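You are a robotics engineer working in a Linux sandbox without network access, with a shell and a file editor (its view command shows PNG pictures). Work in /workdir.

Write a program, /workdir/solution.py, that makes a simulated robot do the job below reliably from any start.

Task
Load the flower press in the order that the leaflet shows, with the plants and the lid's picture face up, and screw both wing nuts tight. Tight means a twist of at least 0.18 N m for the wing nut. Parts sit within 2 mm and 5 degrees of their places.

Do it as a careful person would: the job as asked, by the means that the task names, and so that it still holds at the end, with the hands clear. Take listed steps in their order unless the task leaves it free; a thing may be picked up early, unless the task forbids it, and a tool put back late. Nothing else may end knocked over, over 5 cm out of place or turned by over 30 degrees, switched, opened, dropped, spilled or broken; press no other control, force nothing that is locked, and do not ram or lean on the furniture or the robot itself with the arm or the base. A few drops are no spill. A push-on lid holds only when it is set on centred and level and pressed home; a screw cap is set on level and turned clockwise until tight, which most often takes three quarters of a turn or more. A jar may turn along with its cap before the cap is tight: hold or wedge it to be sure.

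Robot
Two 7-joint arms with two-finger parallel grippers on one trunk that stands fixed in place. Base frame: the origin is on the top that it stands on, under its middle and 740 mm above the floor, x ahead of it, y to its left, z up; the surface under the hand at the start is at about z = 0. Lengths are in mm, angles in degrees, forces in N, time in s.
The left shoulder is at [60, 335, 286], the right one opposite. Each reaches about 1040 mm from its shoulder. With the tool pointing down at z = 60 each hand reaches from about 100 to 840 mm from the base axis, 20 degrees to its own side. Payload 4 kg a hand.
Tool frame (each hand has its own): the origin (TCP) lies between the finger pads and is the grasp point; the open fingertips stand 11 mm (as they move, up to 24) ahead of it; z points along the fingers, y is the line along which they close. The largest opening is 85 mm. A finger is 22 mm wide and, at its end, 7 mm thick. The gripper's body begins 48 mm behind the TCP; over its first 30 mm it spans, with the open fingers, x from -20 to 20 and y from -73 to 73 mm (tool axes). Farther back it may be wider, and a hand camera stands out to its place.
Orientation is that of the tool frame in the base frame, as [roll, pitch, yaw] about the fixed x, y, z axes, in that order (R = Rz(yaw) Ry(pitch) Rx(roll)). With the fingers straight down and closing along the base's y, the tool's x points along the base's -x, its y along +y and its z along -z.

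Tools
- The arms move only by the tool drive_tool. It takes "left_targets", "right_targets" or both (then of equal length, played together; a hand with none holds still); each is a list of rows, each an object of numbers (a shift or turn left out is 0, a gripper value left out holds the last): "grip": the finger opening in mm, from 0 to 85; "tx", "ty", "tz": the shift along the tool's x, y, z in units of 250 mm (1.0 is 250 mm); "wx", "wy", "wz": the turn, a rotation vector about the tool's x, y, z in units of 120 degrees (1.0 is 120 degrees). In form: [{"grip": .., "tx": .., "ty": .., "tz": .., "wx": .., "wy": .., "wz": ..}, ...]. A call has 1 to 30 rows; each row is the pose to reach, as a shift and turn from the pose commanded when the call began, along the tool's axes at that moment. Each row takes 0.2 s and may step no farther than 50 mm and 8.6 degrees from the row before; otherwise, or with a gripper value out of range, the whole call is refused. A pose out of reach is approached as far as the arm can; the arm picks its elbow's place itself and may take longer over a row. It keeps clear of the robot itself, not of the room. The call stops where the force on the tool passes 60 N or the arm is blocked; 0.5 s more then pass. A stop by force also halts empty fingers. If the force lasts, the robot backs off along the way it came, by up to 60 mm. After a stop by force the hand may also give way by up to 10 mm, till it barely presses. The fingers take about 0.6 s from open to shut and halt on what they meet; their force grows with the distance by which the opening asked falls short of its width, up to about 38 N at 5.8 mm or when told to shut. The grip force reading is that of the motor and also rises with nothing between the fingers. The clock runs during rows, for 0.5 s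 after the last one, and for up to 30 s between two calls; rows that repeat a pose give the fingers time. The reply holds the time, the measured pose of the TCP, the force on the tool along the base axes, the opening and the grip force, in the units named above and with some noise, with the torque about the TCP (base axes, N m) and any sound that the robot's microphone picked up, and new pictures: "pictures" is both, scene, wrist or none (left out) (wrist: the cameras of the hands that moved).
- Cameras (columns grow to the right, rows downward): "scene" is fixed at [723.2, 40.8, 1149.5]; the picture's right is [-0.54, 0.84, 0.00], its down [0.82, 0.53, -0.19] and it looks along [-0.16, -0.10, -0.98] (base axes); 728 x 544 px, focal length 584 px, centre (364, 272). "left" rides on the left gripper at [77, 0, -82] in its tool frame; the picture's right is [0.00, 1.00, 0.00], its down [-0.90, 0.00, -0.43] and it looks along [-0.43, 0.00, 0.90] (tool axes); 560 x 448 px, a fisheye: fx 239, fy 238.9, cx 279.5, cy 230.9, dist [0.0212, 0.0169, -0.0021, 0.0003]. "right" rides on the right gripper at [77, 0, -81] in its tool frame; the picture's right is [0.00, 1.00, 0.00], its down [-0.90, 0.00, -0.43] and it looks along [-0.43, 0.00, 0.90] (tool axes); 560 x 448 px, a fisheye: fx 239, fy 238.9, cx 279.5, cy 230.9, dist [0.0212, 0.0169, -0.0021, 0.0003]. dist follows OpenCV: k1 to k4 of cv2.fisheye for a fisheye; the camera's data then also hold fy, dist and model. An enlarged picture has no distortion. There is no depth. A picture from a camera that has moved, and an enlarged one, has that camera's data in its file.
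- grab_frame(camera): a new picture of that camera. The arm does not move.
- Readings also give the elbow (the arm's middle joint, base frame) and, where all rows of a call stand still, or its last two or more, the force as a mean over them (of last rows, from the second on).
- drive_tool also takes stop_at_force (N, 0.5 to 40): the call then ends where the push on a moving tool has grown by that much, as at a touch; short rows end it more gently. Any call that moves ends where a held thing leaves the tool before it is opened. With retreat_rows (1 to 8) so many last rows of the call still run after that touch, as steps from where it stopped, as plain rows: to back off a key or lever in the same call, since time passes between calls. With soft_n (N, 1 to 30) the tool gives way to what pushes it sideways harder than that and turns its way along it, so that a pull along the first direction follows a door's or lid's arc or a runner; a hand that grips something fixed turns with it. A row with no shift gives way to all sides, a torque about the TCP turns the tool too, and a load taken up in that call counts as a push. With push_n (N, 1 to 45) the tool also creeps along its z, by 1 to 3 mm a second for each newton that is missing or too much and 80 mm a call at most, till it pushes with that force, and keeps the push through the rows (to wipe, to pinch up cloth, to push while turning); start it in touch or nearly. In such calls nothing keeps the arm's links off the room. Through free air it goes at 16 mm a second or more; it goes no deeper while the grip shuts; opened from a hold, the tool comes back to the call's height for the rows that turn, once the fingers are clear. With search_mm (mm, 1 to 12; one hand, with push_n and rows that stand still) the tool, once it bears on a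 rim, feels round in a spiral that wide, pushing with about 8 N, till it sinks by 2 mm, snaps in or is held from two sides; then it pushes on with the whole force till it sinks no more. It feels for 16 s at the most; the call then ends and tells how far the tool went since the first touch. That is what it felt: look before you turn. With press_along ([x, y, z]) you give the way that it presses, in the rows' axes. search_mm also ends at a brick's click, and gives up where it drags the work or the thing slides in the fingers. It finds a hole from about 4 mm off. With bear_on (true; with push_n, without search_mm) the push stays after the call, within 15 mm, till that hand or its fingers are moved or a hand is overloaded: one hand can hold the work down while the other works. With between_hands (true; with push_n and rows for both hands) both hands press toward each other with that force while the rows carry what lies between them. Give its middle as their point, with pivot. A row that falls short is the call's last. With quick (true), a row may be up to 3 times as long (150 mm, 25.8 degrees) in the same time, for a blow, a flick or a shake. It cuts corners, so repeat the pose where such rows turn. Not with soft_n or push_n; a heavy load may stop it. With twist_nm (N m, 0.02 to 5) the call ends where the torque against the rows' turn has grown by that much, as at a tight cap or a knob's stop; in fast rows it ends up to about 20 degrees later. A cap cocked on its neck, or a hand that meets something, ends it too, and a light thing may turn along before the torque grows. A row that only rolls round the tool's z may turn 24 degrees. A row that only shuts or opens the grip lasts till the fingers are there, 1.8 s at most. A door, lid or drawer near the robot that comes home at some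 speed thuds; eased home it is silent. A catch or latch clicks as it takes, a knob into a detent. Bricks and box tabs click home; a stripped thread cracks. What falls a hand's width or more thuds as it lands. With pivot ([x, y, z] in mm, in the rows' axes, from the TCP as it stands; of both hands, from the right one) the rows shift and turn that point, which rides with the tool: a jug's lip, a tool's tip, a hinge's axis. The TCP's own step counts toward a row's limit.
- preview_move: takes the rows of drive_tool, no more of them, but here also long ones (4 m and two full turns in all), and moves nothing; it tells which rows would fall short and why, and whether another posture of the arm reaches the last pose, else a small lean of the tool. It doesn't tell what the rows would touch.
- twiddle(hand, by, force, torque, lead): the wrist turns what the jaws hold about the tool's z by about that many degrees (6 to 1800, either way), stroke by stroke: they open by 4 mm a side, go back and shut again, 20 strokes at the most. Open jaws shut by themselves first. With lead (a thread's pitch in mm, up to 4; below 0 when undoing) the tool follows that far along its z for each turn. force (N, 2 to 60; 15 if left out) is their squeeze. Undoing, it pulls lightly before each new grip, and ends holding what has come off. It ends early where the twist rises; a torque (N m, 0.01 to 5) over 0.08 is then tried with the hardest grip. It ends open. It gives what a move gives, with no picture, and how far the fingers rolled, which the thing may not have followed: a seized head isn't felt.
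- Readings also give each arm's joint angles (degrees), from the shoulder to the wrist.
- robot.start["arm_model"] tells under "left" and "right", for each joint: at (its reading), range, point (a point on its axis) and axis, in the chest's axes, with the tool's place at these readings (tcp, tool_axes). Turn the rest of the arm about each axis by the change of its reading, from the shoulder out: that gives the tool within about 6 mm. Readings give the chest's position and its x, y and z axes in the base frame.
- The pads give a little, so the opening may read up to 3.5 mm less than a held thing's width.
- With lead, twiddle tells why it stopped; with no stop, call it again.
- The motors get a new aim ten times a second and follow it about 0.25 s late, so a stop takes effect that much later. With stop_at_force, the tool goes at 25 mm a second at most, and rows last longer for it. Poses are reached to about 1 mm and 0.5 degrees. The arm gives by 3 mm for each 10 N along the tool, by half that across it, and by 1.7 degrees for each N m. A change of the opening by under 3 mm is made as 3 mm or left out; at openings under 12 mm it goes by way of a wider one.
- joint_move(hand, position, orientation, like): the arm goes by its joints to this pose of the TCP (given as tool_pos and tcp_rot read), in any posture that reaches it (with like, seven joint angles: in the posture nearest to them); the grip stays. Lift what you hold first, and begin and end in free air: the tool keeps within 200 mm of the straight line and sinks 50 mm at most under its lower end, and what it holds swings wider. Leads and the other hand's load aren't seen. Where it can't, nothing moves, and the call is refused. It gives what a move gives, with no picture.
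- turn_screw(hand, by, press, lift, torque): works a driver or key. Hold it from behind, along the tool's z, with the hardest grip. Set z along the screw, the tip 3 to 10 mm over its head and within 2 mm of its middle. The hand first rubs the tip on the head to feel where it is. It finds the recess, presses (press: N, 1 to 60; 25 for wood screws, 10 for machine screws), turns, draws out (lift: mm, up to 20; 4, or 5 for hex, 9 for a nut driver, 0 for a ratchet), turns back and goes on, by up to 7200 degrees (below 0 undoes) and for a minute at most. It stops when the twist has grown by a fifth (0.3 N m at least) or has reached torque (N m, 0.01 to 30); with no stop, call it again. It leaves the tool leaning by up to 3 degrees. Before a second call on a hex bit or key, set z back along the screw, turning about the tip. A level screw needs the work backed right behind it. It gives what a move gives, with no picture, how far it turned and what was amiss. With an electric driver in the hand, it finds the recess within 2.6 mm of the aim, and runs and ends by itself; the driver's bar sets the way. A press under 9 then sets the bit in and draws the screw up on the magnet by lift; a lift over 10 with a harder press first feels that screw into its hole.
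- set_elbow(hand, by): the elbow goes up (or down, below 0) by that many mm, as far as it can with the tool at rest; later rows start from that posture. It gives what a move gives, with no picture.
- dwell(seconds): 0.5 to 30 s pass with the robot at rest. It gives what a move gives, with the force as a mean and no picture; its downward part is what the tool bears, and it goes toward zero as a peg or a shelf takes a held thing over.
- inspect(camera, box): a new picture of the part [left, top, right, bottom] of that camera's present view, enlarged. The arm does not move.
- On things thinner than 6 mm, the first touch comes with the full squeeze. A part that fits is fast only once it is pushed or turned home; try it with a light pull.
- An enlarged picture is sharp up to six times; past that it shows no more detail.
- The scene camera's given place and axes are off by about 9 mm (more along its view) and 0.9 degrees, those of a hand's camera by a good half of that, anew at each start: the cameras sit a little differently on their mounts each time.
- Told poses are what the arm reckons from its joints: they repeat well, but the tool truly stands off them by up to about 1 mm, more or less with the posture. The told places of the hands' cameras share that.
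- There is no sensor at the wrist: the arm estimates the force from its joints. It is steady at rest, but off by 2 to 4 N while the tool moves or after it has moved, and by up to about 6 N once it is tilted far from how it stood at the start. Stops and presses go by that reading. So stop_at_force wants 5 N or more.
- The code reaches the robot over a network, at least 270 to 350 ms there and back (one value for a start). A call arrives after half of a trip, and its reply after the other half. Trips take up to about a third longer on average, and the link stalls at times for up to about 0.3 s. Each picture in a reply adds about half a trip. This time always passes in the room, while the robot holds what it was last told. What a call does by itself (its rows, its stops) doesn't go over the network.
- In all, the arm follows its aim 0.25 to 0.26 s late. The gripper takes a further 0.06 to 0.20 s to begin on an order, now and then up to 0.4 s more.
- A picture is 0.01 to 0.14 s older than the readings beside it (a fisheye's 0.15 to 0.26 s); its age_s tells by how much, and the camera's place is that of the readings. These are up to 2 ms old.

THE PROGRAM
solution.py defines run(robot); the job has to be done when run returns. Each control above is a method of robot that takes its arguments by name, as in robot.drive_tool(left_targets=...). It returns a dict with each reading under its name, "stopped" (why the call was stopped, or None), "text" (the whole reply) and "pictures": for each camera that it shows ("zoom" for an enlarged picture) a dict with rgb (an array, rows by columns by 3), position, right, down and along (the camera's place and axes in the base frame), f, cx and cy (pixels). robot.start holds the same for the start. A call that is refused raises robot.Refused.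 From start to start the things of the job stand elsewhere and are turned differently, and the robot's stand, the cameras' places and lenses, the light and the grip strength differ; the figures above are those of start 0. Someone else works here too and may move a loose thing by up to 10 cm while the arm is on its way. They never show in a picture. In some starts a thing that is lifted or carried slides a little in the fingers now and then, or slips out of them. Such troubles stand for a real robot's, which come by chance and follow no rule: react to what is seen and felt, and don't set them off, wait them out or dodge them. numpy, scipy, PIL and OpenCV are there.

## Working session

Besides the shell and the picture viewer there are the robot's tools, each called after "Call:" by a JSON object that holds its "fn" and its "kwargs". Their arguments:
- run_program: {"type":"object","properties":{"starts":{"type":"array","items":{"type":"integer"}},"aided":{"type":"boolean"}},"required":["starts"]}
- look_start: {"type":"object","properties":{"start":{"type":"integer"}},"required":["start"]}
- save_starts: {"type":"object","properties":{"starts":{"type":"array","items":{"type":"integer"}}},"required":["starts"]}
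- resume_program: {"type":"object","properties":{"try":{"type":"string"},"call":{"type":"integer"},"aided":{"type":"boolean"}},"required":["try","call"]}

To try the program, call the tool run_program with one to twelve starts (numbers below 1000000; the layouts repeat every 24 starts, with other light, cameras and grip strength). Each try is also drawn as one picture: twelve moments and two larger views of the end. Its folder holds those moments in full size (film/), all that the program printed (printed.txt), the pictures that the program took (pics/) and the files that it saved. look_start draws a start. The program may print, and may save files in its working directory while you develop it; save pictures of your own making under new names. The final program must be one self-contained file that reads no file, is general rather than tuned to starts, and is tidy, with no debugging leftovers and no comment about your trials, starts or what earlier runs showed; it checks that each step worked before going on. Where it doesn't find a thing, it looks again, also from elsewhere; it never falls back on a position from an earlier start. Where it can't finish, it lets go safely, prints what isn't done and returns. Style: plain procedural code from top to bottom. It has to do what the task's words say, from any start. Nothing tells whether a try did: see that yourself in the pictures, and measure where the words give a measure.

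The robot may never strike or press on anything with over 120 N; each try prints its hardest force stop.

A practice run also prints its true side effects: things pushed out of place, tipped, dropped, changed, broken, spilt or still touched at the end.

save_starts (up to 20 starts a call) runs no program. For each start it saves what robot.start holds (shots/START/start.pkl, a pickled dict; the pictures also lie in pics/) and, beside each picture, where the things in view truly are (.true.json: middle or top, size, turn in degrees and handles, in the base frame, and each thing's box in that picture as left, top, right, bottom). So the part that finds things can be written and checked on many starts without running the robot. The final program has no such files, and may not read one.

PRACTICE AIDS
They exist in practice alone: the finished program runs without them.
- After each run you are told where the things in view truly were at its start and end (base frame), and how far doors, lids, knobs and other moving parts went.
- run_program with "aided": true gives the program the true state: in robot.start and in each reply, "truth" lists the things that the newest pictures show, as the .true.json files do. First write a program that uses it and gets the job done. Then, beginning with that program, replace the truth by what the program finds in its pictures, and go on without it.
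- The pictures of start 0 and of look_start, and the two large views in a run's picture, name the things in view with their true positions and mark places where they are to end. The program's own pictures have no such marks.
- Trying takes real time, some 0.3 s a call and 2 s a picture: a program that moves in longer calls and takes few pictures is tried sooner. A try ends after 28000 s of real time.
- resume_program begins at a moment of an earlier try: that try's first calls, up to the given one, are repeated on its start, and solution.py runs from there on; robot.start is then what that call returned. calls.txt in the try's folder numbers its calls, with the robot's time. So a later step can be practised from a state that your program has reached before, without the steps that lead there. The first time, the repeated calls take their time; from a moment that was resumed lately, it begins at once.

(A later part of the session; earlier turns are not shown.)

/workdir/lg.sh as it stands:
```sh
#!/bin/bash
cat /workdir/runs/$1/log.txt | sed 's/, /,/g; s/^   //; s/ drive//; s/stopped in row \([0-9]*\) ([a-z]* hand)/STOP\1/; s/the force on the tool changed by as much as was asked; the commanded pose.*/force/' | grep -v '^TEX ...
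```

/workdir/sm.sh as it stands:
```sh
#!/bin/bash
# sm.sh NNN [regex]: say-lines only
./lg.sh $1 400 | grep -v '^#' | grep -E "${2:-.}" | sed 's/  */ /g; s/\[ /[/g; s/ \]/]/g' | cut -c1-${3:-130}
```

Call:
{"fn": "run_program", "kwargs": {"starts": [4,7,10,17,18,19,20,21,22,23,25,16]}}

```text
start 4: the program ran to its end; ended at 1122 s after 661 calls; force stops 0; side effects: none; picture: runs/024_start4/film.png
truly, at the start (base frame, mm): flower press base middle [464.0, 74.0, 30.0], turned 78.0 degrees; corrugated card middle [423.0, -233.0, 20.0], turned 91.0 degrees; daisy sheet middle [587.0, -229.0, 20.0], turned 91.0 degrees; blotter middle [341.0, -235.0, 20.0], turned 91.0 degrees; corrugated card middle [578.0, 313.0, 20.0], turned 90.0 degrees; fern sheet middle [414.0, 313.0, 20.0], turned 90.0 degrees; blotter middle [496.0, 313.0, 20.0], turned 90.0 degrees; corrugated card middle [505.0, -231.0, 20.0], turned 91.0 degrees; press lid middle [260.0, 360.0, 17.0], turned 152.0 degrees; brass washer middle [552.0, -363.0, 20.0], turned 91.0 degrees; brass washer middle [540.0, 446.0, 20.0], turned 90.0 degrees; wing nut middle [521.0, -375.0, 16.0], turned -82.0 degrees; wing nut middle [385.0, 475.0, 9.0], turned 6.0 degrees; fern sheet board middle [455.0, 340.0, 11.0], turned 90.0 degrees; daisy sheet board middle [465.0, -259.0, 11.0], turned 91.0 degrees; flower press leaflet middle [174.0, 4.0, 133.0], turned 93.0 degrees
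truly, at the end (base frame, mm): flower press base middle [464.0, 75.0, 30.0], turned 78.0 degrees; corrugated card middle [464.0, 74.0, 26.0], turned 78.0 degrees; daisy sheet middle [464.0, 74.0, 19.0], turned 78.0 degrees; blotter middle [464.0, 74.0, 22.0], turned 78.0 degrees; corrugated card middle [463.0, 75.0, 35.0], turned 78.0 degrees; fern sheet middle [464.0, 75.0, 29.0], turned 78.0 degrees; blotter middle [463.0, 74.0, 32.0], turned 78.0 degrees; corrugated card middle [463.0, 74.0, 16.0], turned 78.0 degrees; press lid middle [463.0, 75.0, 43.0], turned 78.0 degrees; brass washer middle [446.0, -6.0, 51.0], turned 92.0 degrees; brass washer middle [481.0, 155.0, 51.0], turned 106.0 degrees; wing nut middle [447.0, -6.0, 67.0], turned 50.0 degrees; wing nut middle [482.0, 155.0, 67.0], turned 40.0 degrees; fern sheet board middle [455.0, 340.0, 11.0], turned 90.0 degrees; daisy sheet board middle [465.0, -259.0, 11.0], turned 91.0 degrees
The press is loaded and both wing nuts are tight.

start 7: the program ran to its end; ended at 1294 s after 790 calls; force stops 0; side effects: none; picture: runs/024_start7/film.png
truly, at the start (base frame, mm): flower press base middle [442.0, 71.0, 30.0], turned 108.0 degrees; corrugated card middle [422.0, -234.0, 20.0], turned 88.0 degrees; daisy sheet middle [586.0, -240.0, 20.0], turned 88.0 degrees; blotter middle [340.0, -232.0, 20.0], turned 88.0 degrees; corrugated card middle [578.0, 313.0, 20.0], turned 90.0 degrees; fern sheet middle [414.0, 313.0, 20.0], turned 90.0 degrees; blotter middle [496.0, 313.0, 20.0], turned 90.0 degrees; corrugated card middle [504.0, -237.0, 20.0], turned 88.0 degrees; press lid middle [253.0, 366.0, 17.0], turned -19.0 degrees; brass washer middle [544.0, -372.0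, 20.0], turned 88.0 degrees; brass washer middle [540.0, 446.0, 20.0], turned 90.0 degrees; wing nut middle [469.0, -369.0, 19.0], turned 178.0 degrees; wing nut middle [387.0, 458.0, 15.0], turned -147.0 degrees; fern sheet board middle [455.0, 340.0, 11.0], turned 90.0 degrees; flower press leaflet middle [170.0, 32.0, 133.0], turned 90.0 degrees; daisy sheet board middle [462.0, -263.0, 11.0], turned 88.0 degrees
truly, at the end (base frame, mm): flower press base middle [438.0, 70.0, 30.0], turned 111.0 degrees; corrugated card middle [437.0, 70.0, 16.0], turned 111.0 degrees; daisy sheet middle [438.0, 70.0, 19.0], turned 112.0 degrees; blotter middle [438.0, 70.0, 32.0], turned 112.0 degrees; corrugated card middle [438.0, 71.0, 35.0], turned 111.0 degrees; fern sheet middle [438.0, 70.0, 29.0], turned 112.0 degrees; blotter middle [438.0, 70.0, 22.0], turned 112.0 degrees; corrugated card middle [438.0, 70.0, 26.0], turned 112.0 degrees; press lid middle [438.0, 71.0, 43.0], turned -69.0 degrees; brass washer middle [467.0, -6.0, 51.0], turned 86.0 degrees; brass washer middle [407.0, 146.0, 51.0], turned 90.0 degrees; wing nut middle [467.0, -6.0, 67.0], turned -125.0 degrees; wing nut middle [408.0, 147.0, 67.0], turned -139.0 degrees; fern sheet board middle [455.0, 340.0, 11.0], turned 90.0 degrees; daisy sheet board middle [462.0, -263.0, 11.0], turned 88.0 degrees
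The press is loaded and both wing nuts are tight.

start 10: the program ran to its end; ended at 536 s after 349 calls; force stops 0; side effects: none; picture: runs/024_start10/film.png
truly, at the start (base frame, mm): flower press base middle [443.0, -34.0, 30.0], turned 84.0 degrees; corrugated card middle [415.0, -304.0, 20.0], turned 88.0 degrees; daisy sheet middle [579.0, -309.0, 20.0], turned 88.0 degrees; blotter middle [333.0, -301.0, 20.0], turned 88.0 degrees; corrugated card middle [585.0, 229.0, 20.0], turned 94.0 degrees; fern sheet middle [421.0, 217.0, 20.0], turned 94.0 degrees; blotter middle [503.0, 223.0, 20.0], turned 94.0 degrees; corrugated card middle [497.0, -307.0, 20.0], turned 88.0 degrees; press lid middle [340.0, 211.0, 24.0], turned 94.0 degrees; brass washer middle [537.0, -441.0, 20.0], turned 88.0 degrees; brass washer middle [538.0, 359.0, 20.0], turned 94.0 degrees; wing nut middle [462.0, -438.0, 19.0], turned 178.0 degrees; wing nut middle [461.0, 384.0, 8.0], turned 74.0 degrees; fern sheet board middle [460.0, 247.0, 11.0], turned 94.0 degrees; daisy sheet board middle [456.0, -332.0, 11.0], turned 88.0 degrees; flower press leaflet middle [168.0, -48.0, 133.0], turned 90.0 degrees
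truly, at the end (base frame, mm): flower press base middle [439.0, -34.0, 30.0], turned 83.0 degrees; corrugated card middle [438.0, -33.0, 16.0], turned 83.0 degrees; daisy sheet middle [438.0, -34.0, 19.0], turned 83.0 degrees; blotter middle [438.0, -34.0, 22.0], turned 83.0 degrees; corrugated card middle [585.0, 229.0, 20.0], turned 94.0 degrees; fern sheet middle [438.0, -34.0, 29.0], turned 83.0 degrees; blotter middle [508.0, -52.0, 2.0], turned 84.0 degrees; corrugated card middle [438.0, -34.0, 26.0], turned 83.0 degrees; press lid middle [340.0, 211.0, 24.0], turned 94.0 degrees; brass washer middle [537.0, -441.0, 20.0], turned 88.0 degrees; brass washer middle [538.0, 359.0, 20.0], turned 94.0 degrees; wing nut middle [462.0, -438.0, 19.0], turned 178.0 degrees; wing nut middle [461.0, 384.0, 8.0], turned 74.0 degrees; daisy sheet board middle [456.0, -332.0, 11.0], turned 88.0 degrees; fern sheet board middle [460.0, 247.0, 11.0], turned 94.0 degrees
Not done: not loaded: blotter, card, lid, the washers and the nuts.

start 17: the program ran to its end; ended at 1336 s after 752 calls; force stops 0; side effects: none; picture: runs/024_start17/film.png
truly, at the start (base frame, mm): flower press base middle [472.0, 65.0, 30.0], turned 80.0 degrees; corrugated card middle [425.0, -246.0, 20.0], turned 94.0 degrees; daisy sheet middle [589.0, -234.0, 20.0], turned 94.0 degrees; blotter middle [343.0, -252.0, 20.0], turned 94.0 degrees; corrugated card middle [578.0, 313.0, 20.0], turned 90.0 degrees; fern sheet middle [414.0, 313.0, 20.0], turned 90.0 degrees; blotter middle [496.0, 313.0, 20.0], turned 90.0 degrees; corrugated card middle [507.0, -240.0, 20.0], turned 94.0 degrees; press lid middle [257.0, 363.0, 12.0], turned 46.0 degrees; brass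 washer middle [561.0, -369.0, 20.0], turned 94.0 degrees; brass washer middle [540.0, 446.0, 20.0], turned 90.0 degrees; wing nut middle [614.0, -364.0, 16.0], turned 59.0 degrees; wing nut middle [488.0, 481.0, 7.0], turned -145.0 degrees; fern sheet board middle [455.0, 340.0, 11.0], turned 90.0 degrees; daisy sheet board middle [468.0, -270.0, 11.0], turned 94.0 degrees; flower press leaflet middle [161.0, 33.0, 133.0], turned 88.0 degrees
truly, at the end (base frame, mm): flower press base middle [473.0, 66.0, 30.0], turned 81.0 degrees; corrugated card middle [473.0, 66.0, 26.0], turned 80.0 degrees; daisy sheet middle [473.0, 66.0, 19.0], turned 80.0 degrees; blotter middle [472.0, 66.0, 22.0], turned -99.0 degrees; corrugated card middle [472.0, 65.0, 35.0], turned 81.0 degrees; fern sheet middle [473.0, 66.0, 29.0], turned 81.0 degrees; blotter middle [473.0, 66.0, 32.0], turned 81.0 degrees; corrugated card middle [473.0, 66.0, 16.0], turned 81.0 degrees; press lid middle [472.0, 66.0, 43.0], turned -99.0 degrees; brass washer middle [459.0, -16.0, 51.0], turned -28.0 degrees; brass washer middle [486.0, 146.0, 51.0], turned 90.0 degrees; wing nut middle [460.0, -15.0, 67.0], turned -130.0 degrees; wing nut middle [486.0, 146.0, 67.0], turned 45.0 degrees; fern sheet board middle [456.0, 340.0, 11.0], turned 90.0 degrees; daisy sheet board middle [469.0, -269.0, 11.0], turned 95.0 degrees
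The press is loaded and both wing nuts are tight.

start 18: the program ran to its end; ended at 1686 s after 1024 calls; force stops 0; side effects: none; picture: runs/024_start18/film.png
truly, at the start (base frame, mm): flower press base middle [477.0, -51.0, 30.0], turned 103.0 degrees; corrugated card middle [413.0, -330.0, 20.0], turned 91.0 degrees; daisy sheet middle [577.0, -328.0, 20.0], turned 91.0 degrees; blotter middle [331.0, -332.0, 20.0], turned 91.0 degrees; corrugated card middle [576.0, 208.0, 20.0], turned 88.0 degrees; fern sheet middle [412.0, 214.0, 20.0], turned 88.0 degrees; blotter middle [494.0, 211.0, 20.0], turned 88.0 degrees; corrugated card middle [495.0, -329.0, 20.0], turned 91.0 degrees; press lid middle [262.0, 234.0, 18.0], turned 9.0 degrees; brass washer middle [541.0, -461.0, 20.0], turned 91.0 degrees; brass washer middle [542.0, 342.0, 20.0], turned 88.0 degrees; wing nut middle [623.0, -479.0, 10.0], turned -104.0 degrees; wing nut middle [382.0, 343.0, 15.0], turned 78.0 degrees; daisy sheet board middle [455.0, -357.0, 11.0], turned 91.0 degrees; fern sheet board middle [454.0, 239.0, 11.0], turned 88.0 degrees; flower press leaflet middle [160.0, -33.0, 133.0], turned 89.0 degrees
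truly, at the end (base frame, mm): flower press base middle [480.0, -50.0, 30.0], turned 104.0 degrees; corrugated card middle [481.0, -51.0, 26.0], turned 104.0 degrees; daisy sheet middle [481.0, -51.0, 19.0], turned 104.0 degrees; blotter middle [481.0, -51.0, 22.0], turned 104.0 degrees; corrugated card middle [479.0, -51.0, 35.0], turned 104.0 degrees; fern sheet middle [480.0, -50.0, 29.0], turned 104.0 degrees; blotter middle [480.0, -51.0, 32.0], turned 104.0 degrees; corrugated card middle [481.0, -51.0, 16.0], turned 104.0 degrees; press lid middle [479.0, -50.0, 43.0], turned -76.0 degrees; brass washer middle [500.0, -130.0, 51.0], turned 90.0 degrees; brass washer middle [459.0, 29.0, 51.0], turned 85.0 degrees; wing nut middle [500.0, -130.0, 67.0], turned -113.0 degrees; wing nut middle [460.0, 29.0, 67.0], turned -138.0 degrees; daisy sheet board middle [455.0, -357.0, 11.0], turned 91.0 degrees; fern sheet board middle [454.0, 239.0, 11.0], turned 88.0 degrees
The press is loaded and both wing nuts are tight.

start 19: the program ran to its end; ended at 1354 s after 817 calls; force stops 0; side effects: none; picture: runs/024_start19/film.png
truly, at the start (base frame, mm): flower press base middle [484.0, -3.0, 30.0], turned 88.0 degrees; corrugated card middle [470.0, -285.0, 20.0], turned 94.0 degrees; daisy sheet middle [633.0, -274.0, 20.0], turned 94.0 degrees; blotter middle [388.0, -291.0, 20.0], turned 94.0 degrees; corrugated card middle [628.0, 263.0, 20.0], turned 90.0 degrees; fern sheet middle [464.0, 263.0, 20.0], turned 90.0 degrees; blotter middle [546.0, 263.0, 20.0], turned 90.0 degrees; corrugated card middle [552.0, -280.0, 20.0], turned 94.0 degrees; press lid middle [382.0, 263.0, 24.0], turned 90.0 degrees; brass washer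 middle [604.0, -410.0, 20.0], turned 94.0 degrees; brass washer middle [590.0, 396.0, 20.0], turned 90.0 degrees; wing nut middle [654.0, -414.0, 16.0], turned 55.0 degrees; wing nut middle [463.0, 430.0, 7.0], turned -111.0 degrees; flower press leaflet middle [219.0, -56.0, 133.0], turned 93.0 degrees; daisy sheet board middle [513.0, -309.0, 11.0], turned 94.0 degrees; fern sheet board middle [505.0, 290.0, 11.0], turned 90.0 degrees
truly, at the end (base frame, mm): flower press base middle [474.0, -3.0, 30.0], turned 94.0 degrees; corrugated card middle [473.0, -3.0, 16.0], turned 93.0 degrees; daisy sheet middle [473.0, -4.0, 19.0], turned 94.0 degrees; blotter middle [473.0, -3.0, 22.0], turned 94.0 degrees; corrugated card middle [473.0, -3.0, 35.0], turned 94.0 degrees; fern sheet middle [473.0, -4.0, 29.0], turned 94.0 degrees; blotter middle [473.0, -4.0, 32.0], turned 94.0 degrees; corrugated card middle [473.0, -3.0, 26.0], turned 94.0 degrees; press lid middle [473.0, -3.0, 43.0], turned 94.0 degrees; brass washer middle [478.0, -85.0, 51.0], turned 106.0 degrees; brass washer middle [468.0, 79.0, 51.0], turned 89.0 degrees; wing nut middle [479.0, -85.0, 67.0], turned 62.0 degrees; wing nut middle [469.0, 79.0, 67.0], turned 37.0 degrees; daisy sheet board middle [513.0, -308.0, 11.0], turned 94.0 degrees; fern sheet board middle [505.0, 288.0, 11.0], turned 90.0 degrees
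The press is loaded and both wing nuts are tight.

start 20: the program ran to its end; ended at 1776 s after 945 calls; force stops 0; side effects: none; picture: runs/024_start20/film.png
truly, at the start (base frame, mm): flower press base middle [479.0, -9.0, 30.0], turned 96.0 degrees; corrugated card middle [474.0, -266.0, 20.0], turned 91.0 degrees; daisy sheet middle [638.0, -264.0, 20.0], turned 91.0 degrees; blotter middle [392.0, -267.0, 20.0], turned 91.0 degrees; corrugated card middle [631.0, 265.0, 20.0], turned 92.0 degrees; fern sheet middle [467.0, 259.0, 20.0], turned 92.0 degrees; blotter middle [549.0, 262.0, 20.0], turned 92.0 degrees; corrugated card middle [556.0, -265.0, 20.0], turned 91.0 degrees; press lid middle [385.0, 257.0, 24.0], turned 92.0 degrees; brass washer middle [601.0, -398.0, 20.0], turned 91.0 degrees; brass washer middle [589.0, 397.0, 20.0], turned 92.0 degrees; wing nut middle [513.0, -434.0, 6.0], turned 20.0 degrees; wing nut middle [432.0, 399.0, 16.0], turned 127.0 degrees; fern sheet board middle [507.0, 288.0, 11.0], turned 92.0 degrees; flower press leaflet middle [207.0, -35.0, 133.0], turned 88.0 degrees; daisy sheet board middle [515.0, -292.0, 11.0], turned 91.0 degrees
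truly, at the end (base frame, mm): flower press base middle [477.0, -7.0, 30.0], turned 95.0 degrees; corrugated card middle [478.0, -7.0, 16.0], turned 95.0 degrees; daisy sheet middle [478.0, -8.0, 19.0], turned 95.0 degrees; blotter middle [476.0, -7.0, 22.0], turned 95.0 degrees; corrugated card middle [477.0, -7.0, 35.0], turned 95.0 degrees; fern sheet middle [477.0, -8.0, 29.0], turned 95.0 degrees; blotter middle [478.0, -6.0, 32.0], turned 95.0 degrees; press lid middle [477.0, -7.0, 43.0], turned 95.0 degrees; brass washer middle [485.0, -89.0, 51.0], turned 88.0 degrees; brass washer middle [470.0, 75.0, 51.0], turned 92.0 degrees; wing nut middle [485.0, -89.0, 67.0], turned -128.0 degrees; wing nut middle [470.0, 75.0, 67.0], turned 43.0 degrees; fern sheet board middle [508.0, 295.0, 11.0], turned 91.0 degrees; daisy sheet board middle [515.0, -292.0, 11.0], turned 91.0 degrees
The press is loaded and both wing nuts are tight.

start 21: the program ran to its end; ended at 1287 s after 790 calls; force stops 0; side effects: none; picture: runs/024_start21/film.png
truly, at the start (base frame, mm): flower press base middle [480.0, -34.0, 30.0], turned 85.0 degrees; corrugated card middle [422.0, -323.0, 20.0], turned 90.0 degrees; daisy sheet middle [586.0, -323.0, 20.0], turned 90.0 degrees; blotter middle [340.0, -323.0, 20.0], turned 90.0 degrees; corrugated card middle [577.0, 210.0, 20.0], turned 91.0 degrees; fern sheet middle [413.0, 207.0, 20.0], turned 91.0 degrees; blotter middle [495.0, 208.0, 20.0], turned 91.0 degrees; corrugated card middle [504.0, -323.0, 20.0], turned 90.0 degrees; press lid middle [284.0, 244.0, 20.0], turned 6.0 degrees; brass washer middle [548.0, -456.0, 20.0], turned 90.0 degrees; brass washer middle [537.0, 342.0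, 20.0], turned 91.0 degrees; wing nut middle [511.0, -452.0, 16.0], turned -148.0 degrees; wing nut middle [417.0, 359.0, 15.0], turned 26.0 degrees; daisy sheet board middle [463.0, -350.0, 11.0], turned 90.0 degrees; fern sheet board middle [454.0, 234.0, 11.0], turned 91.0 degrees; flower press leaflet middle [159.0, -50.0, 133.0], turned 89.0 degrees
truly, at the end (base frame, mm): flower press base middle [482.0, -33.0, 30.0], turned 86.0 degrees; corrugated card middle [482.0, -33.0, 26.0], turned 85.0 degrees; daisy sheet middle [482.0, -34.0, 19.0], turned 86.0 degrees; blotter middle [481.0, -34.0, 22.0], turned 85.0 degrees; corrugated card middle [482.0, -32.0, 35.0], turned 85.0 degrees; fern sheet middle [482.0, -32.0, 29.0], turned 86.0 degrees; blotter middle [482.0, -33.0, 32.0], turned 85.0 degrees; corrugated card middle [482.0, -34.0, 16.0], turned 85.0 degrees; press lid middle [482.0, -32.0, 43.0], turned -95.0 degrees; brass washer middle [475.0, -115.0, 51.0], turned -175.0 degrees; brass washer middle [488.0, 49.0, 51.0], turned 91.0 degrees; wing nut middle [475.0, -115.0, 67.0], turned 51.0 degrees; wing nut middle [488.0, 49.0, 67.0], turned 41.0 degrees; daisy sheet board middle [464.0, -350.0, 11.0], turned 90.0 degrees; fern sheet board middle [459.0, 235.0, 11.0], turned 92.0 degrees
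The press is loaded and both wing nuts are tight.

start 22: the program ran to its end; ended at 1630 s after 887 calls; force stops 0; side effects: none; picture: runs/024_start22/film.png
truly, at the start (base frame, mm): flower press base middle [461.0, 23.0, 30.0], turned 81.0 degrees; corrugated card middle [464.0, -263.0, 20.0], turned 90.0 degrees; daisy sheet middle [628.0, -263.0, 20.0], turned 90.0 degrees; blotter middle [382.0, -263.0, 20.0], turned 90.0 degrees; corrugated card middle [628.0, 263.0, 20.0], turned 90.0 degrees; fern sheet middle [464.0, 263.0, 20.0], turned 90.0 degrees; blotter middle [546.0, 263.0, 20.0], turned 90.0 degrees; corrugated card middle [546.0, -263.0, 20.0], turned 90.0 degrees; press lid middle [403.0, 273.0, 22.0], turned 90.0 degrees; brass washer middle [590.0, -396.0, 20.0], turned 90.0 degrees; brass washer middle [590.0, 396.0, 20.0], turned 90.0 degrees; wing nut middle [453.0, -450.0, 7.0], turned 110.0 degrees; wing nut middle [432.0, 426.0, 7.0], turned 20.0 degrees; fern sheet board middle [505.0, 290.0, 11.0], turned 90.0 degrees; daisy sheet board middle [505.0, -290.0, 11.0], turned 90.0 degrees; flower press leaflet middle [224.0, 12.0, 133.0], turned 89.0 degrees
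truly, at the end (base frame, mm): flower press base middle [535.0, 13.0, 30.0], turned 44.0 degrees; corrugated card middle [536.0, 14.0, 16.0], turned -136.0 degrees; daisy sheet middle [535.0, 12.0, 19.0], turned 44.0 degrees; blotter middle [535.0, 13.0, 22.0], turned 44.0 degrees; corrugated card middle [535.0, 13.0, 35.0], turned 44.0 degrees; fern sheet middle [535.0, 12.0, 29.0], turned 44.0 degrees; blotter middle [535.0, 13.0, 32.0], turned 44.0 degrees; corrugated card middle [535.0, 12.0, 26.0], turned 44.0 degrees; press lid middle [535.0, 12.0, 43.0], turned 44.0 degrees; brass washer middle [477.0, -44.0, 51.0], turned 58.0 degrees; brass washer middle [580.0, 72.0, 51.0], turned 104.0 degrees; wing nut middle [453.0, -450.0, 7.0], turned 110.0 degrees; wing nut middle [595.0, 38.0, 59.0], turned -17.0 degrees; daisy sheet board middle [505.0, -290.0, 11.0], turned 90.0 degrees; fern sheet board middle [505.0, 290.0, 11.0], turned 90.0 degrees
Not done: the left nut and the steps after it.

start 23: the program ran to its end; ended at 539 s after 333 calls; force stops 0; side effects: none; picture: runs/024_start23/film.png
truly, at the start (base frame, mm): flower press base middle [490.0, 21.0, 30.0], turned 104.0 degrees; corrugated card middle [472.0, -264.0, 20.0], turned 90.0 degrees; daisy sheet middle [636.0, -265.0, 20.0], turned 90.0 degrees; blotter middle [390.0, -264.0, 20.0], turned 90.0 degrees; corrugated card middle [628.0, 263.0, 20.0], turned 90.0 degrees; fern sheet middle [464.0, 263.0, 20.0], turned 90.0 degrees; blotter middle [546.0, 263.0, 20.0], turned 90.0 degrees; corrugated card middle [554.0, -265.0, 20.0], turned 90.0 degrees; press lid middle [343.0, 316.0, 19.0], turned -132.0 degrees; brass washer middle [598.0, -398.0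, 20.0], turned 90.0 degrees; brass washer middle [590.0, 396.0, 20.0], turned 90.0 degrees; wing nut middle [669.0, -430.0, 7.0], turned 104.0 degrees; wing nut middle [515.0, 396.0, 19.0], turned -180.0 degrees; fern sheet board middle [505.0, 290.0, 11.0], turned 90.0 degrees; flower press leaflet middle [212.0, -30.0, 133.0], turned 91.0 degrees; daisy sheet board middle [513.0, -291.0, 11.0], turned 90.0 degrees
truly, at the end (base frame, mm): flower press base middle [490.0, 21.0, 30.0], turned 104.0 degrees; corrugated card middle [490.0, 22.0, 16.0], turned 104.0 degrees; daisy sheet middle [490.0, 21.0, 19.0], turned 104.0 degrees; blotter middle [490.0, 22.0, 22.0], turned 104.0 degrees; corrugated card middle [546.0, 23.0, 9.0], turned -76.0 degrees; fern sheet middle [489.0, 22.0, 29.0], turned 104.0 degrees; blotter middle [489.0, 21.0, 32.0], turned 104.0 degrees; corrugated card middle [490.0, 21.0, 26.0], turned 104.0 degrees; press lid middle [343.0, 317.0, 19.0], turned -131.0 degrees; brass washer middle [598.0, -398.0, 20.0], turned 90.0 degrees; brass washer middle [591.0, 397.0, 20.0], turned 90.0 degrees; wing nut middle [669.0, -430.0, 7.0], turned 104.0 degrees; wing nut middle [516.0, 397.0, 19.0], turned -180.0 degrees; fern sheet board middle [507.0, 291.0, 11.0], turned 90.0 degrees; daisy sheet board middle [513.0, -291.0, 11.0], turned 90.0 degrees
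Not done: not loaded: card, lid, the washers and the nuts.

start 25: the program ran to its end; ended at 684 s after 445 calls; force stops 0; side effects: none; picture: runs/024_start25/film.png
truly, at the start (base frame, mm): flower press base middle [480.0, 34.0, 30.0], turned 105.0 degrees; corrugated card middle [467.0, -262.0, 20.0], turned 90.0 degrees; daisy sheet middle [631.0, -263.0, 20.0], turned 90.0 degrees; blotter middle [385.0, -261.0, 20.0], turned 90.0 degrees; corrugated card middle [628.0, 263.0, 20.0], turned 90.0 degrees; fern sheet middle [464.0, 263.0, 20.0], turned 90.0 degrees; blotter middle [546.0, 263.0, 20.0], turned 90.0 degrees; corrugated card middle [549.0, -262.0, 20.0], turned 90.0 degrees; press lid middle [382.0, 263.0, 24.0], turned 90.0 degrees; brass washer middle [592.0, -395.0, 20.0], turned 90.0 degrees; brass washer middle [590.0, 396.0, 20.0], turned 90.0 degrees; wing nut middle [517.0, -395.0, 19.0], turned 180.0 degrees; wing nut middle [420.0, 401.0, 16.0], turned 158.0 degrees; fern sheet board middle [505.0, 290.0, 11.0], turned 90.0 degrees; daisy sheet board middle [508.0, -289.0, 11.0], turned 90.0 degrees; flower press leaflet middle [226.0, -67.0, 133.0], turned 91.0 degrees
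truly, at the end (base frame, mm): flower press base middle [478.0, 34.0, 30.0], turned 105.0 degrees; corrugated card middle [479.0, 33.0, 16.0], turned 104.0 degrees; blotter middle [536.0, 57.0, 2.0], turned 105.0 degrees; corrugated card middle [477.0, 34.0, 26.0], turned 104.0 degrees; fern sheet middle [538.0, 49.0, 5.0], turned 105.0 degrees; blotter middle [478.0, 34.0, 22.0], turned -75.0 degrees; corrugated card middle [568.0, -261.0, 19.0], turned 97.0 degrees; press lid middle [382.0, 263.0, 24.0], turned 90.0 degrees; brass washer middle [592.0, -395.0, 20.0], turned 90.0 degrees; brass washer middle [590.0, 396.0, 20.0], turned 90.0 degrees; wing nut middle [517.0, -395.0, 19.0], turned 180.0 degrees; wing nut middle [422.0, 400.0, 15.0], turned 158.0 degrees; fern sheet board middle [505.0, 290.0, 11.0], turned 90.0 degrees; daisy sheet board middle [508.0, -289.0, 11.0], turned 90.0 degrees
Not done: not loaded: fern, blotter, card, lid, the washers and the nuts.

start 16: the program ran to its end; ended at 398 s after 267 calls; force stops 0; side effects: none; picture: runs/024_start16/film.png
truly, at the start (base frame, mm): flower press base middle [454.0, -12.0, 30.0], turned 104.0 degrees; corrugated card middle [472.0, -262.0, 20.0], turned 88.0 degrees; daisy sheet middle [636.0, -269.0, 20.0], turned 88.0 degrees; blotter middle [390.0, -259.0, 20.0], turned 88.0 degrees; corrugated card middle [631.0, 280.0, 20.0], turned 92.0 degrees; fern sheet middle [467.0, 273.0, 20.0], turned 92.0 degrees; blotter middle [549.0, 276.0, 20.0], turned 92.0 degrees; corrugated card middle [554.0, -266.0, 20.0], turned 88.0 degrees; press lid middle [385.0, 269.0, 24.0], turned 92.0 degrees; brass washer middle [593.0, -400.0, 20.0], turned 88.0 degrees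; brass washer middle [587.0, 411.0, 20.0], turned 92.0 degrees; wing nut middle [480.0, -413.0, 16.0], turned 33.0 degrees; wing nut middle [482.0, 423.0, 15.0], turned 26.0 degrees; daisy sheet board middle [512.0, -291.0, 11.0], turned 88.0 degrees; flower press leaflet middle [227.0, 15.0, 133.0], turned 89.0 degrees; fern sheet board middle [507.0, 302.0, 11.0], turned 92.0 degrees
truly, at the end (base frame, mm): flower press base middle [452.0, -12.0, 30.0], turned 104.0 degrees; corrugated card middle [451.0, -12.0, 16.0], turned 104.0 degrees; daisy sheet middle [451.0, -12.0, 20.0], turned 104.0 degrees; blotter middle [520.0, 6.0, 2.0], turned 103.0 degrees; corrugated card middle [631.0, 280.0, 20.0], turned 92.0 degrees; fern sheet middle [467.0, 273.0, 20.0], turned 92.0 degrees; blotter middle [549.0, 276.0, 20.0], turned 92.0 degrees; corrugated card middle [554.0, -266.0, 20.0], turned 88.0 degrees; press lid middle [385.0, 269.0, 24.0], turned 92.0 degrees; brass washer middle [593.0, -400.0, 20.0], turned 88.0 degrees; brass washer middle [587.0, 411.0, 20.0], turned 92.0 degrees; wing nut middle [478.0, -414.0, 15.0], turned 33.0 degrees; wing nut middle [482.0, 423.0, 15.0], turned 26.0 degrees; fern sheet board middle [507.0, 302.0, 11.0], turned 92.0 degrees; daisy sheet board middle [512.0, -291.0, 11.0], turned 88.0 degrees
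Not done: not loaded: blotter, card, fern, blotter, card, lid, the washers and the nuts.
```

```bash
cd /workdir; for s in 10 16 23 25; do echo == $s; ./sm.sh 024_start$s 'DROP|plate|close|grasp|between|MISSED|FAILED|END' 100 | tac | awk '{print} /DROP/{c++; if(c==1) exit}' | tac | head -22; done
```

```text
== 10
[49 81s] plate card [497.73 -305.98 22.97] 87.95 1.68
[50 81s] plate card [415.59 -303.76 22.2] 88.15 0.36
[51 81s] plate daisy [579.58 -309.39 22.88] 88.67 1.45
[52 81s] plate blotter [333.76 -300.92 21.19] 88.2 0.39
[55 90s] close card [415.29 -303.58 22.38] 88.13 0.45 1.0
[55 90s] grasp [415.13 -311.54 35.75] 88.13 0.45 28.85
[62 100s] between 6.25 [0.03 -0.06 0.1] 1.0
[88 133s] close daisy [579.04 -308.8 21.24] 88.16 0.55 1.0
[88 133s] grasp [578.65 -316.77 35.6] 88.16 0.55 30.17
[92 139s] between 7.06 [0.29 -0.19 0.66] 1.0
[118 172s] close blotter [333.04 -300.89 21.26] 88.12 0.33 1.0
[118 172s] grasp [332.86 -308.87 35.63] 88.12 0.33 40.0
[122 178s] between 7.4 [0.08 0.26 0.87] 1.0
[148 212s] close card [497.09 -306.26 21.85] 88.17 0.06 1.0
[148 212s] grasp [496.83 -314.27 35.2] 88.17 0.06 40.0
[152 218s] between 7.81 [0.06 0.2 0.56] 1.0
[185 264s] plate blotter [504.4 222.87 19.51] 93.74 1.82
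[186 264s] plate fern [421.83 216.77 19.59] 94.03 0.31
[187 264s] plate card [586.78 228.47 21.84] 93.85 2.56
[188 264s] plate lid [339.67 211.18 28.32] 94.15 0.87
[191 274s] close fern [421.76 216.81 21.47] 93.95 0.29 1.0
[191 274s] grasp [421.16 224.74 35.85] 86.05 0.29 29.77
== 16
[128 183s] DROP plate [458.0,-19.3,89.5]
[134 191s] FAILED to thread blotter
[139 196s] plate daisy [455.89 -10.07 24.43] 104.0 6.58
[140 196s] plate blotter [520.86 6.55 5.03] 102.84 1.41
[141 196s] plate card [558.05 -259.05 17.63] 83.91 6.41
[142 196s] plate fern [470.45 268.08 19.17] 93.62 3.92
[146 216s] close blotter [520.3 7.11 2.77] 102.86 1.09 1.0
[146 216s] grasp [518.85 15.03 21.1] 77.14 1.09 13.86
[150 222s] between -9.93 [-0.18 -0.03 0.03] 1.0
[150 222s] MISSED 61.1
[155 227s] close blotter [520.31 7.03 2.92] 102.86 0.4 1.0
[155 227s] grasp [515.1 30.44 21.3] 77.14 0.4 13.99
[161 236s] between -9.25 [-0.44 0.09 -0.13] 1.0
[161 236s] MISSED 61.1
[166 241s] close blotter [520.22 7.3 2.58] 102.89 0.21 1.0
[166 241s] grasp [513.15 38.49 20.96] 77.11 0.21 14.15
[172 250s] between -2.71 [-0.2 -0.92 1.09] 1.0
[172 250s] MISSED 61.6
[178 260s] close blotter [520.11 6.44 3.02] 102.84 0.26 1.0
[178 260s] grasp [521.85 -1.43 21.35] -102.84 0.26 12.69
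[184 269s] between -4.06 [0.09 -0.03 -0.3] 1.0
[184 269s] MISSED 60.3
== 23
[281 423s] DROP plate [526.9,22.6,89.3]
[281 423s] FAILED to thread card
[286 429s] plate card [489.41 20.25 33.75] 103.62 0.19
[300 464s] plate lid [342.09 316.81 19.77] 48.43 13.24
[326 522s] plate blotter [489.19 20.7 34.54] 103.75 0.6
[332 533s] plate blotter [489.34 21.12 33.39] 103.48 0.91
[333 539s] END not loaded: card,lid,the washers and the nuts
== 25
[313 467s] DROP plate [478.6,43.2,90.7]
[319 475s] FAILED to thread fern
[325 482s] plate card [480.36 36.34 28.93] 104.13 4.87
[326 482s] plate lid [384.28 263.12 34.26] 89.81 0.94
[331 498s] plate fern [535.5 56.85 10.65] 101.61 9.69
[332 498s] plate card [478.83 36.27 25.99] 104.01 0.09
[335 507s] close fern [536.34 54.33 15.89] 102.96 10.26 0.81
[335 507s] grasp [529.77 87.09 29.1] 77.24 6.95 7.35
[342 520s] close fern [536.86 52.95 14.82] 103.31 9.68 0.81
[342 520s] grasp [530.17 85.33 28.82] 76.84 5.95 7.47
[349 534s] close fern [537.07 51.95 13.9] 103.54 8.89 0.9
[349 534s] grasp [530.32 83.93 28.86] 76.56 4.92 7.4
[356 546s] close fern [537.97 51.53 13.4] 103.61 10.37 0.84
[356 546s] grasp [531.35 83.3 28.43] 76.47 5.37 8.41
[360 552s] between -13.96 [-0.18 -0.02 -0.89] 0.98
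[360 552s] MISSED 58.8
[365 557s] close fern [538.29 50.68 14.17] 103.62 10.01 0.96
[365 557s] grasp [537.32 59.02 30.] 76.43 5.12 7.67
[370 564s] between -13.16 [0.05 0.09 -1.14] 0.98
[370 564s] MISSED 58.8
[375 569s] close fern [539.02 49.62 10.31] 104.52 1.38 0.95
[375 569s] grasp [541.06 41.44 28.47] -104.52 1.38 6.07
```

```bash
cd /workdir && ./sm.sh 024_start22 'DROP|part |wings|pinch|MISSED|stand|DONE|press\?|END|reached' 110 | awk '/DONE washer right/{f=1} f' | head -50
```

```text
[431 604s] DONE washer right
[443 624s] part nut [432.02 426.75 7.65] 83.96 -21.51 0.69
[443 624s] pinch (np.float64(30.523925934134184),) 0.0 90.0 [15.11 -0.17 15.67]
[448 639s] reached [0.14 -0.48 1.04]
[452 647s] DROP nut [473.6,177.6,66.0]
[463 662s] part nut [485.4 137.41 5.65] 114.66 0.27 0.65
[463 662s] pinch (np.float64(32.88906613599558),) 0.0 100.0 [-2.46 0.57 21.12]
[475 684s] part nut [485.54 137.31 5.9] 114.64 0.4 0.66
[475 684s] pinch (np.float64(32.87804727096814),) 0.0 100.0 [-2.45 0.57 21.12]
[487 706s] part nut [485.32 137.37 6.12] 114.66 0.48 0.65
[487 706s] pinch (np.float64(32.88120669629784),) 0.0 100.0 [-2.45 0.57 20.62]
[499 727s] part nut [485.4 137.2 6.96] 114.64 0.32 0.65
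[499 727s] pinch (np.float64(33.43856599420178),) 14.0 90.0 [-3.6 0.13 21.8]
[504 746s] reached [-0.49 0.15 1.63]
[508 751s] stand 101.51 [465.69 70.59 75.17] 8.03
[521 769s] part nut [466.88 69.9 55.2] 114.44 0.37 0.69
[521 769s] wings (33.3,) 16.0 -100.43 [4. -0. 23.4]
[527 792s] reached [-0.26 0.47 1.89]
[531 798s] DROP nut [467.5,88.2,108.3]
[545 823s] part nut [450.56 212.28 15.97] 87.73 86.14 0.3
[553 841s] part nut [457.99 205.84 12.06] 92.34 83.7 0.32
[561 858s] part nut [376.05 205.24 11.55] 92.6 85.93 0.3
[569 879s] part nut [368.19 212.68 10.96] 85.38 84.55 0.3
[587 928s] part nut [613.71 316.03 3.76] 99.97 79.71 0.29
[595 947s] part nut [613.51 314.59 0.51] 90.38 86.73 0.26
[603 965s] part nut [480.13 315.43 3.] 99.76 80.22 0.25
[611 983s] part nut [479.9 314.15 1.82] 93.67 86.31 0.22
[629 1026s] part nut [458.46 428.42 16.82] 87.41 86.38 0.35
[637 1046s] part nut [458.8 428.63 16.04] 88.16 88.16 0.35
[645 1068s] part nut [360.61 428.63 13.1] 88.02 87.95 0.33
[653 1089s] part nut [360.38 428.26 13.28] 87.87 87.87 0.32
[671 1140s] part nut [646.11 421.97 -1.36] 68.77 68.69 0.28
[679 1161s] part nut [647.44 445.68 20.03] 90.07 86.87 0.29
[687 1182s] part nut [664.08 343.11 13.16] 63.55 63.47 0.3
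[695 1204s] part nut [663.94 343.06 13.45] 64.22 64.22 0.3
[711 1247s] part nut [469.05 92.91 55.06] 114.86 -0.12 0.65
[711 1247s] wings (33.3,) 16.0 -66.99 [4. 0. 23.9]
[720 1274s] reached [0.18 -0.1 2.07]
[727 1287s] press? [527.24 20.03 52.84] 0.95 0.14
[727 1287s] press? [480.41 162.74 49.43] 0.89 0.65
[745 1324s] part nut [522.54 46.46 54.46] 125.07 -9.65 0.67
[745 1324s] pinch (np.float64(33.62624133283953),) 0.0 90.0 [-8.05 -0.05 23.61]
[750 1343s] reached [-0.06 -0.04 1.9]
[756 1351s] press? [531.92 17.94 47.17] 0.94 0.14
[756 1351s] press? [559.81 52.92 48.86] 0.53 0.67
[760 1358s] press? [531.57 18.49 49.31] 1.0 0.12
[764 1365s] press? [532.04 17.63 48.01] 0.81 0.27
[764 1365s] press? [480.14 150.36 50.] 0.0 1.57
[768 1372s] press? [531.66 18.36 49.69] 1.0 0.07
[783 1396s] part nut [514.24 66.15 6.13] 113.96 -0.81 0.58
```

```bash
cd /workdir && ls && wc -l parts/* && cat mk.sh
```

```text
lg.sh
mk.sh
parts
pics
runs
shots
sm.sh
solution.py
start0
tmp
   42 parts/10_head.py
   61 parts/20_geom.py
  128 parts/30_motion.py
   56 parts/40_cam.py
  162 parts/45_look.py
  126 parts/50_plates.py
   89 parts/60_calib.py
   91 parts/65_press.py
  291 parts/70_stack.py
  225 parts/72_small.py
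  110 parts/74_grasp.py
  117 parts/76_washer.py
  110 parts/78_nut.py
  163 parts/80_screw.py
   50 parts/90_run.py
 1821 total
#!/bin/bash
# mk.sh [experiment.py]: dev build
cd /workdir; cat parts/*.py $1 tmp/shim.py > solution.py; python3 -m pyflakes solution.py 2>/dev/null | head; python3 -c "import ast;ast.parse(open('solution.py').read())"
```

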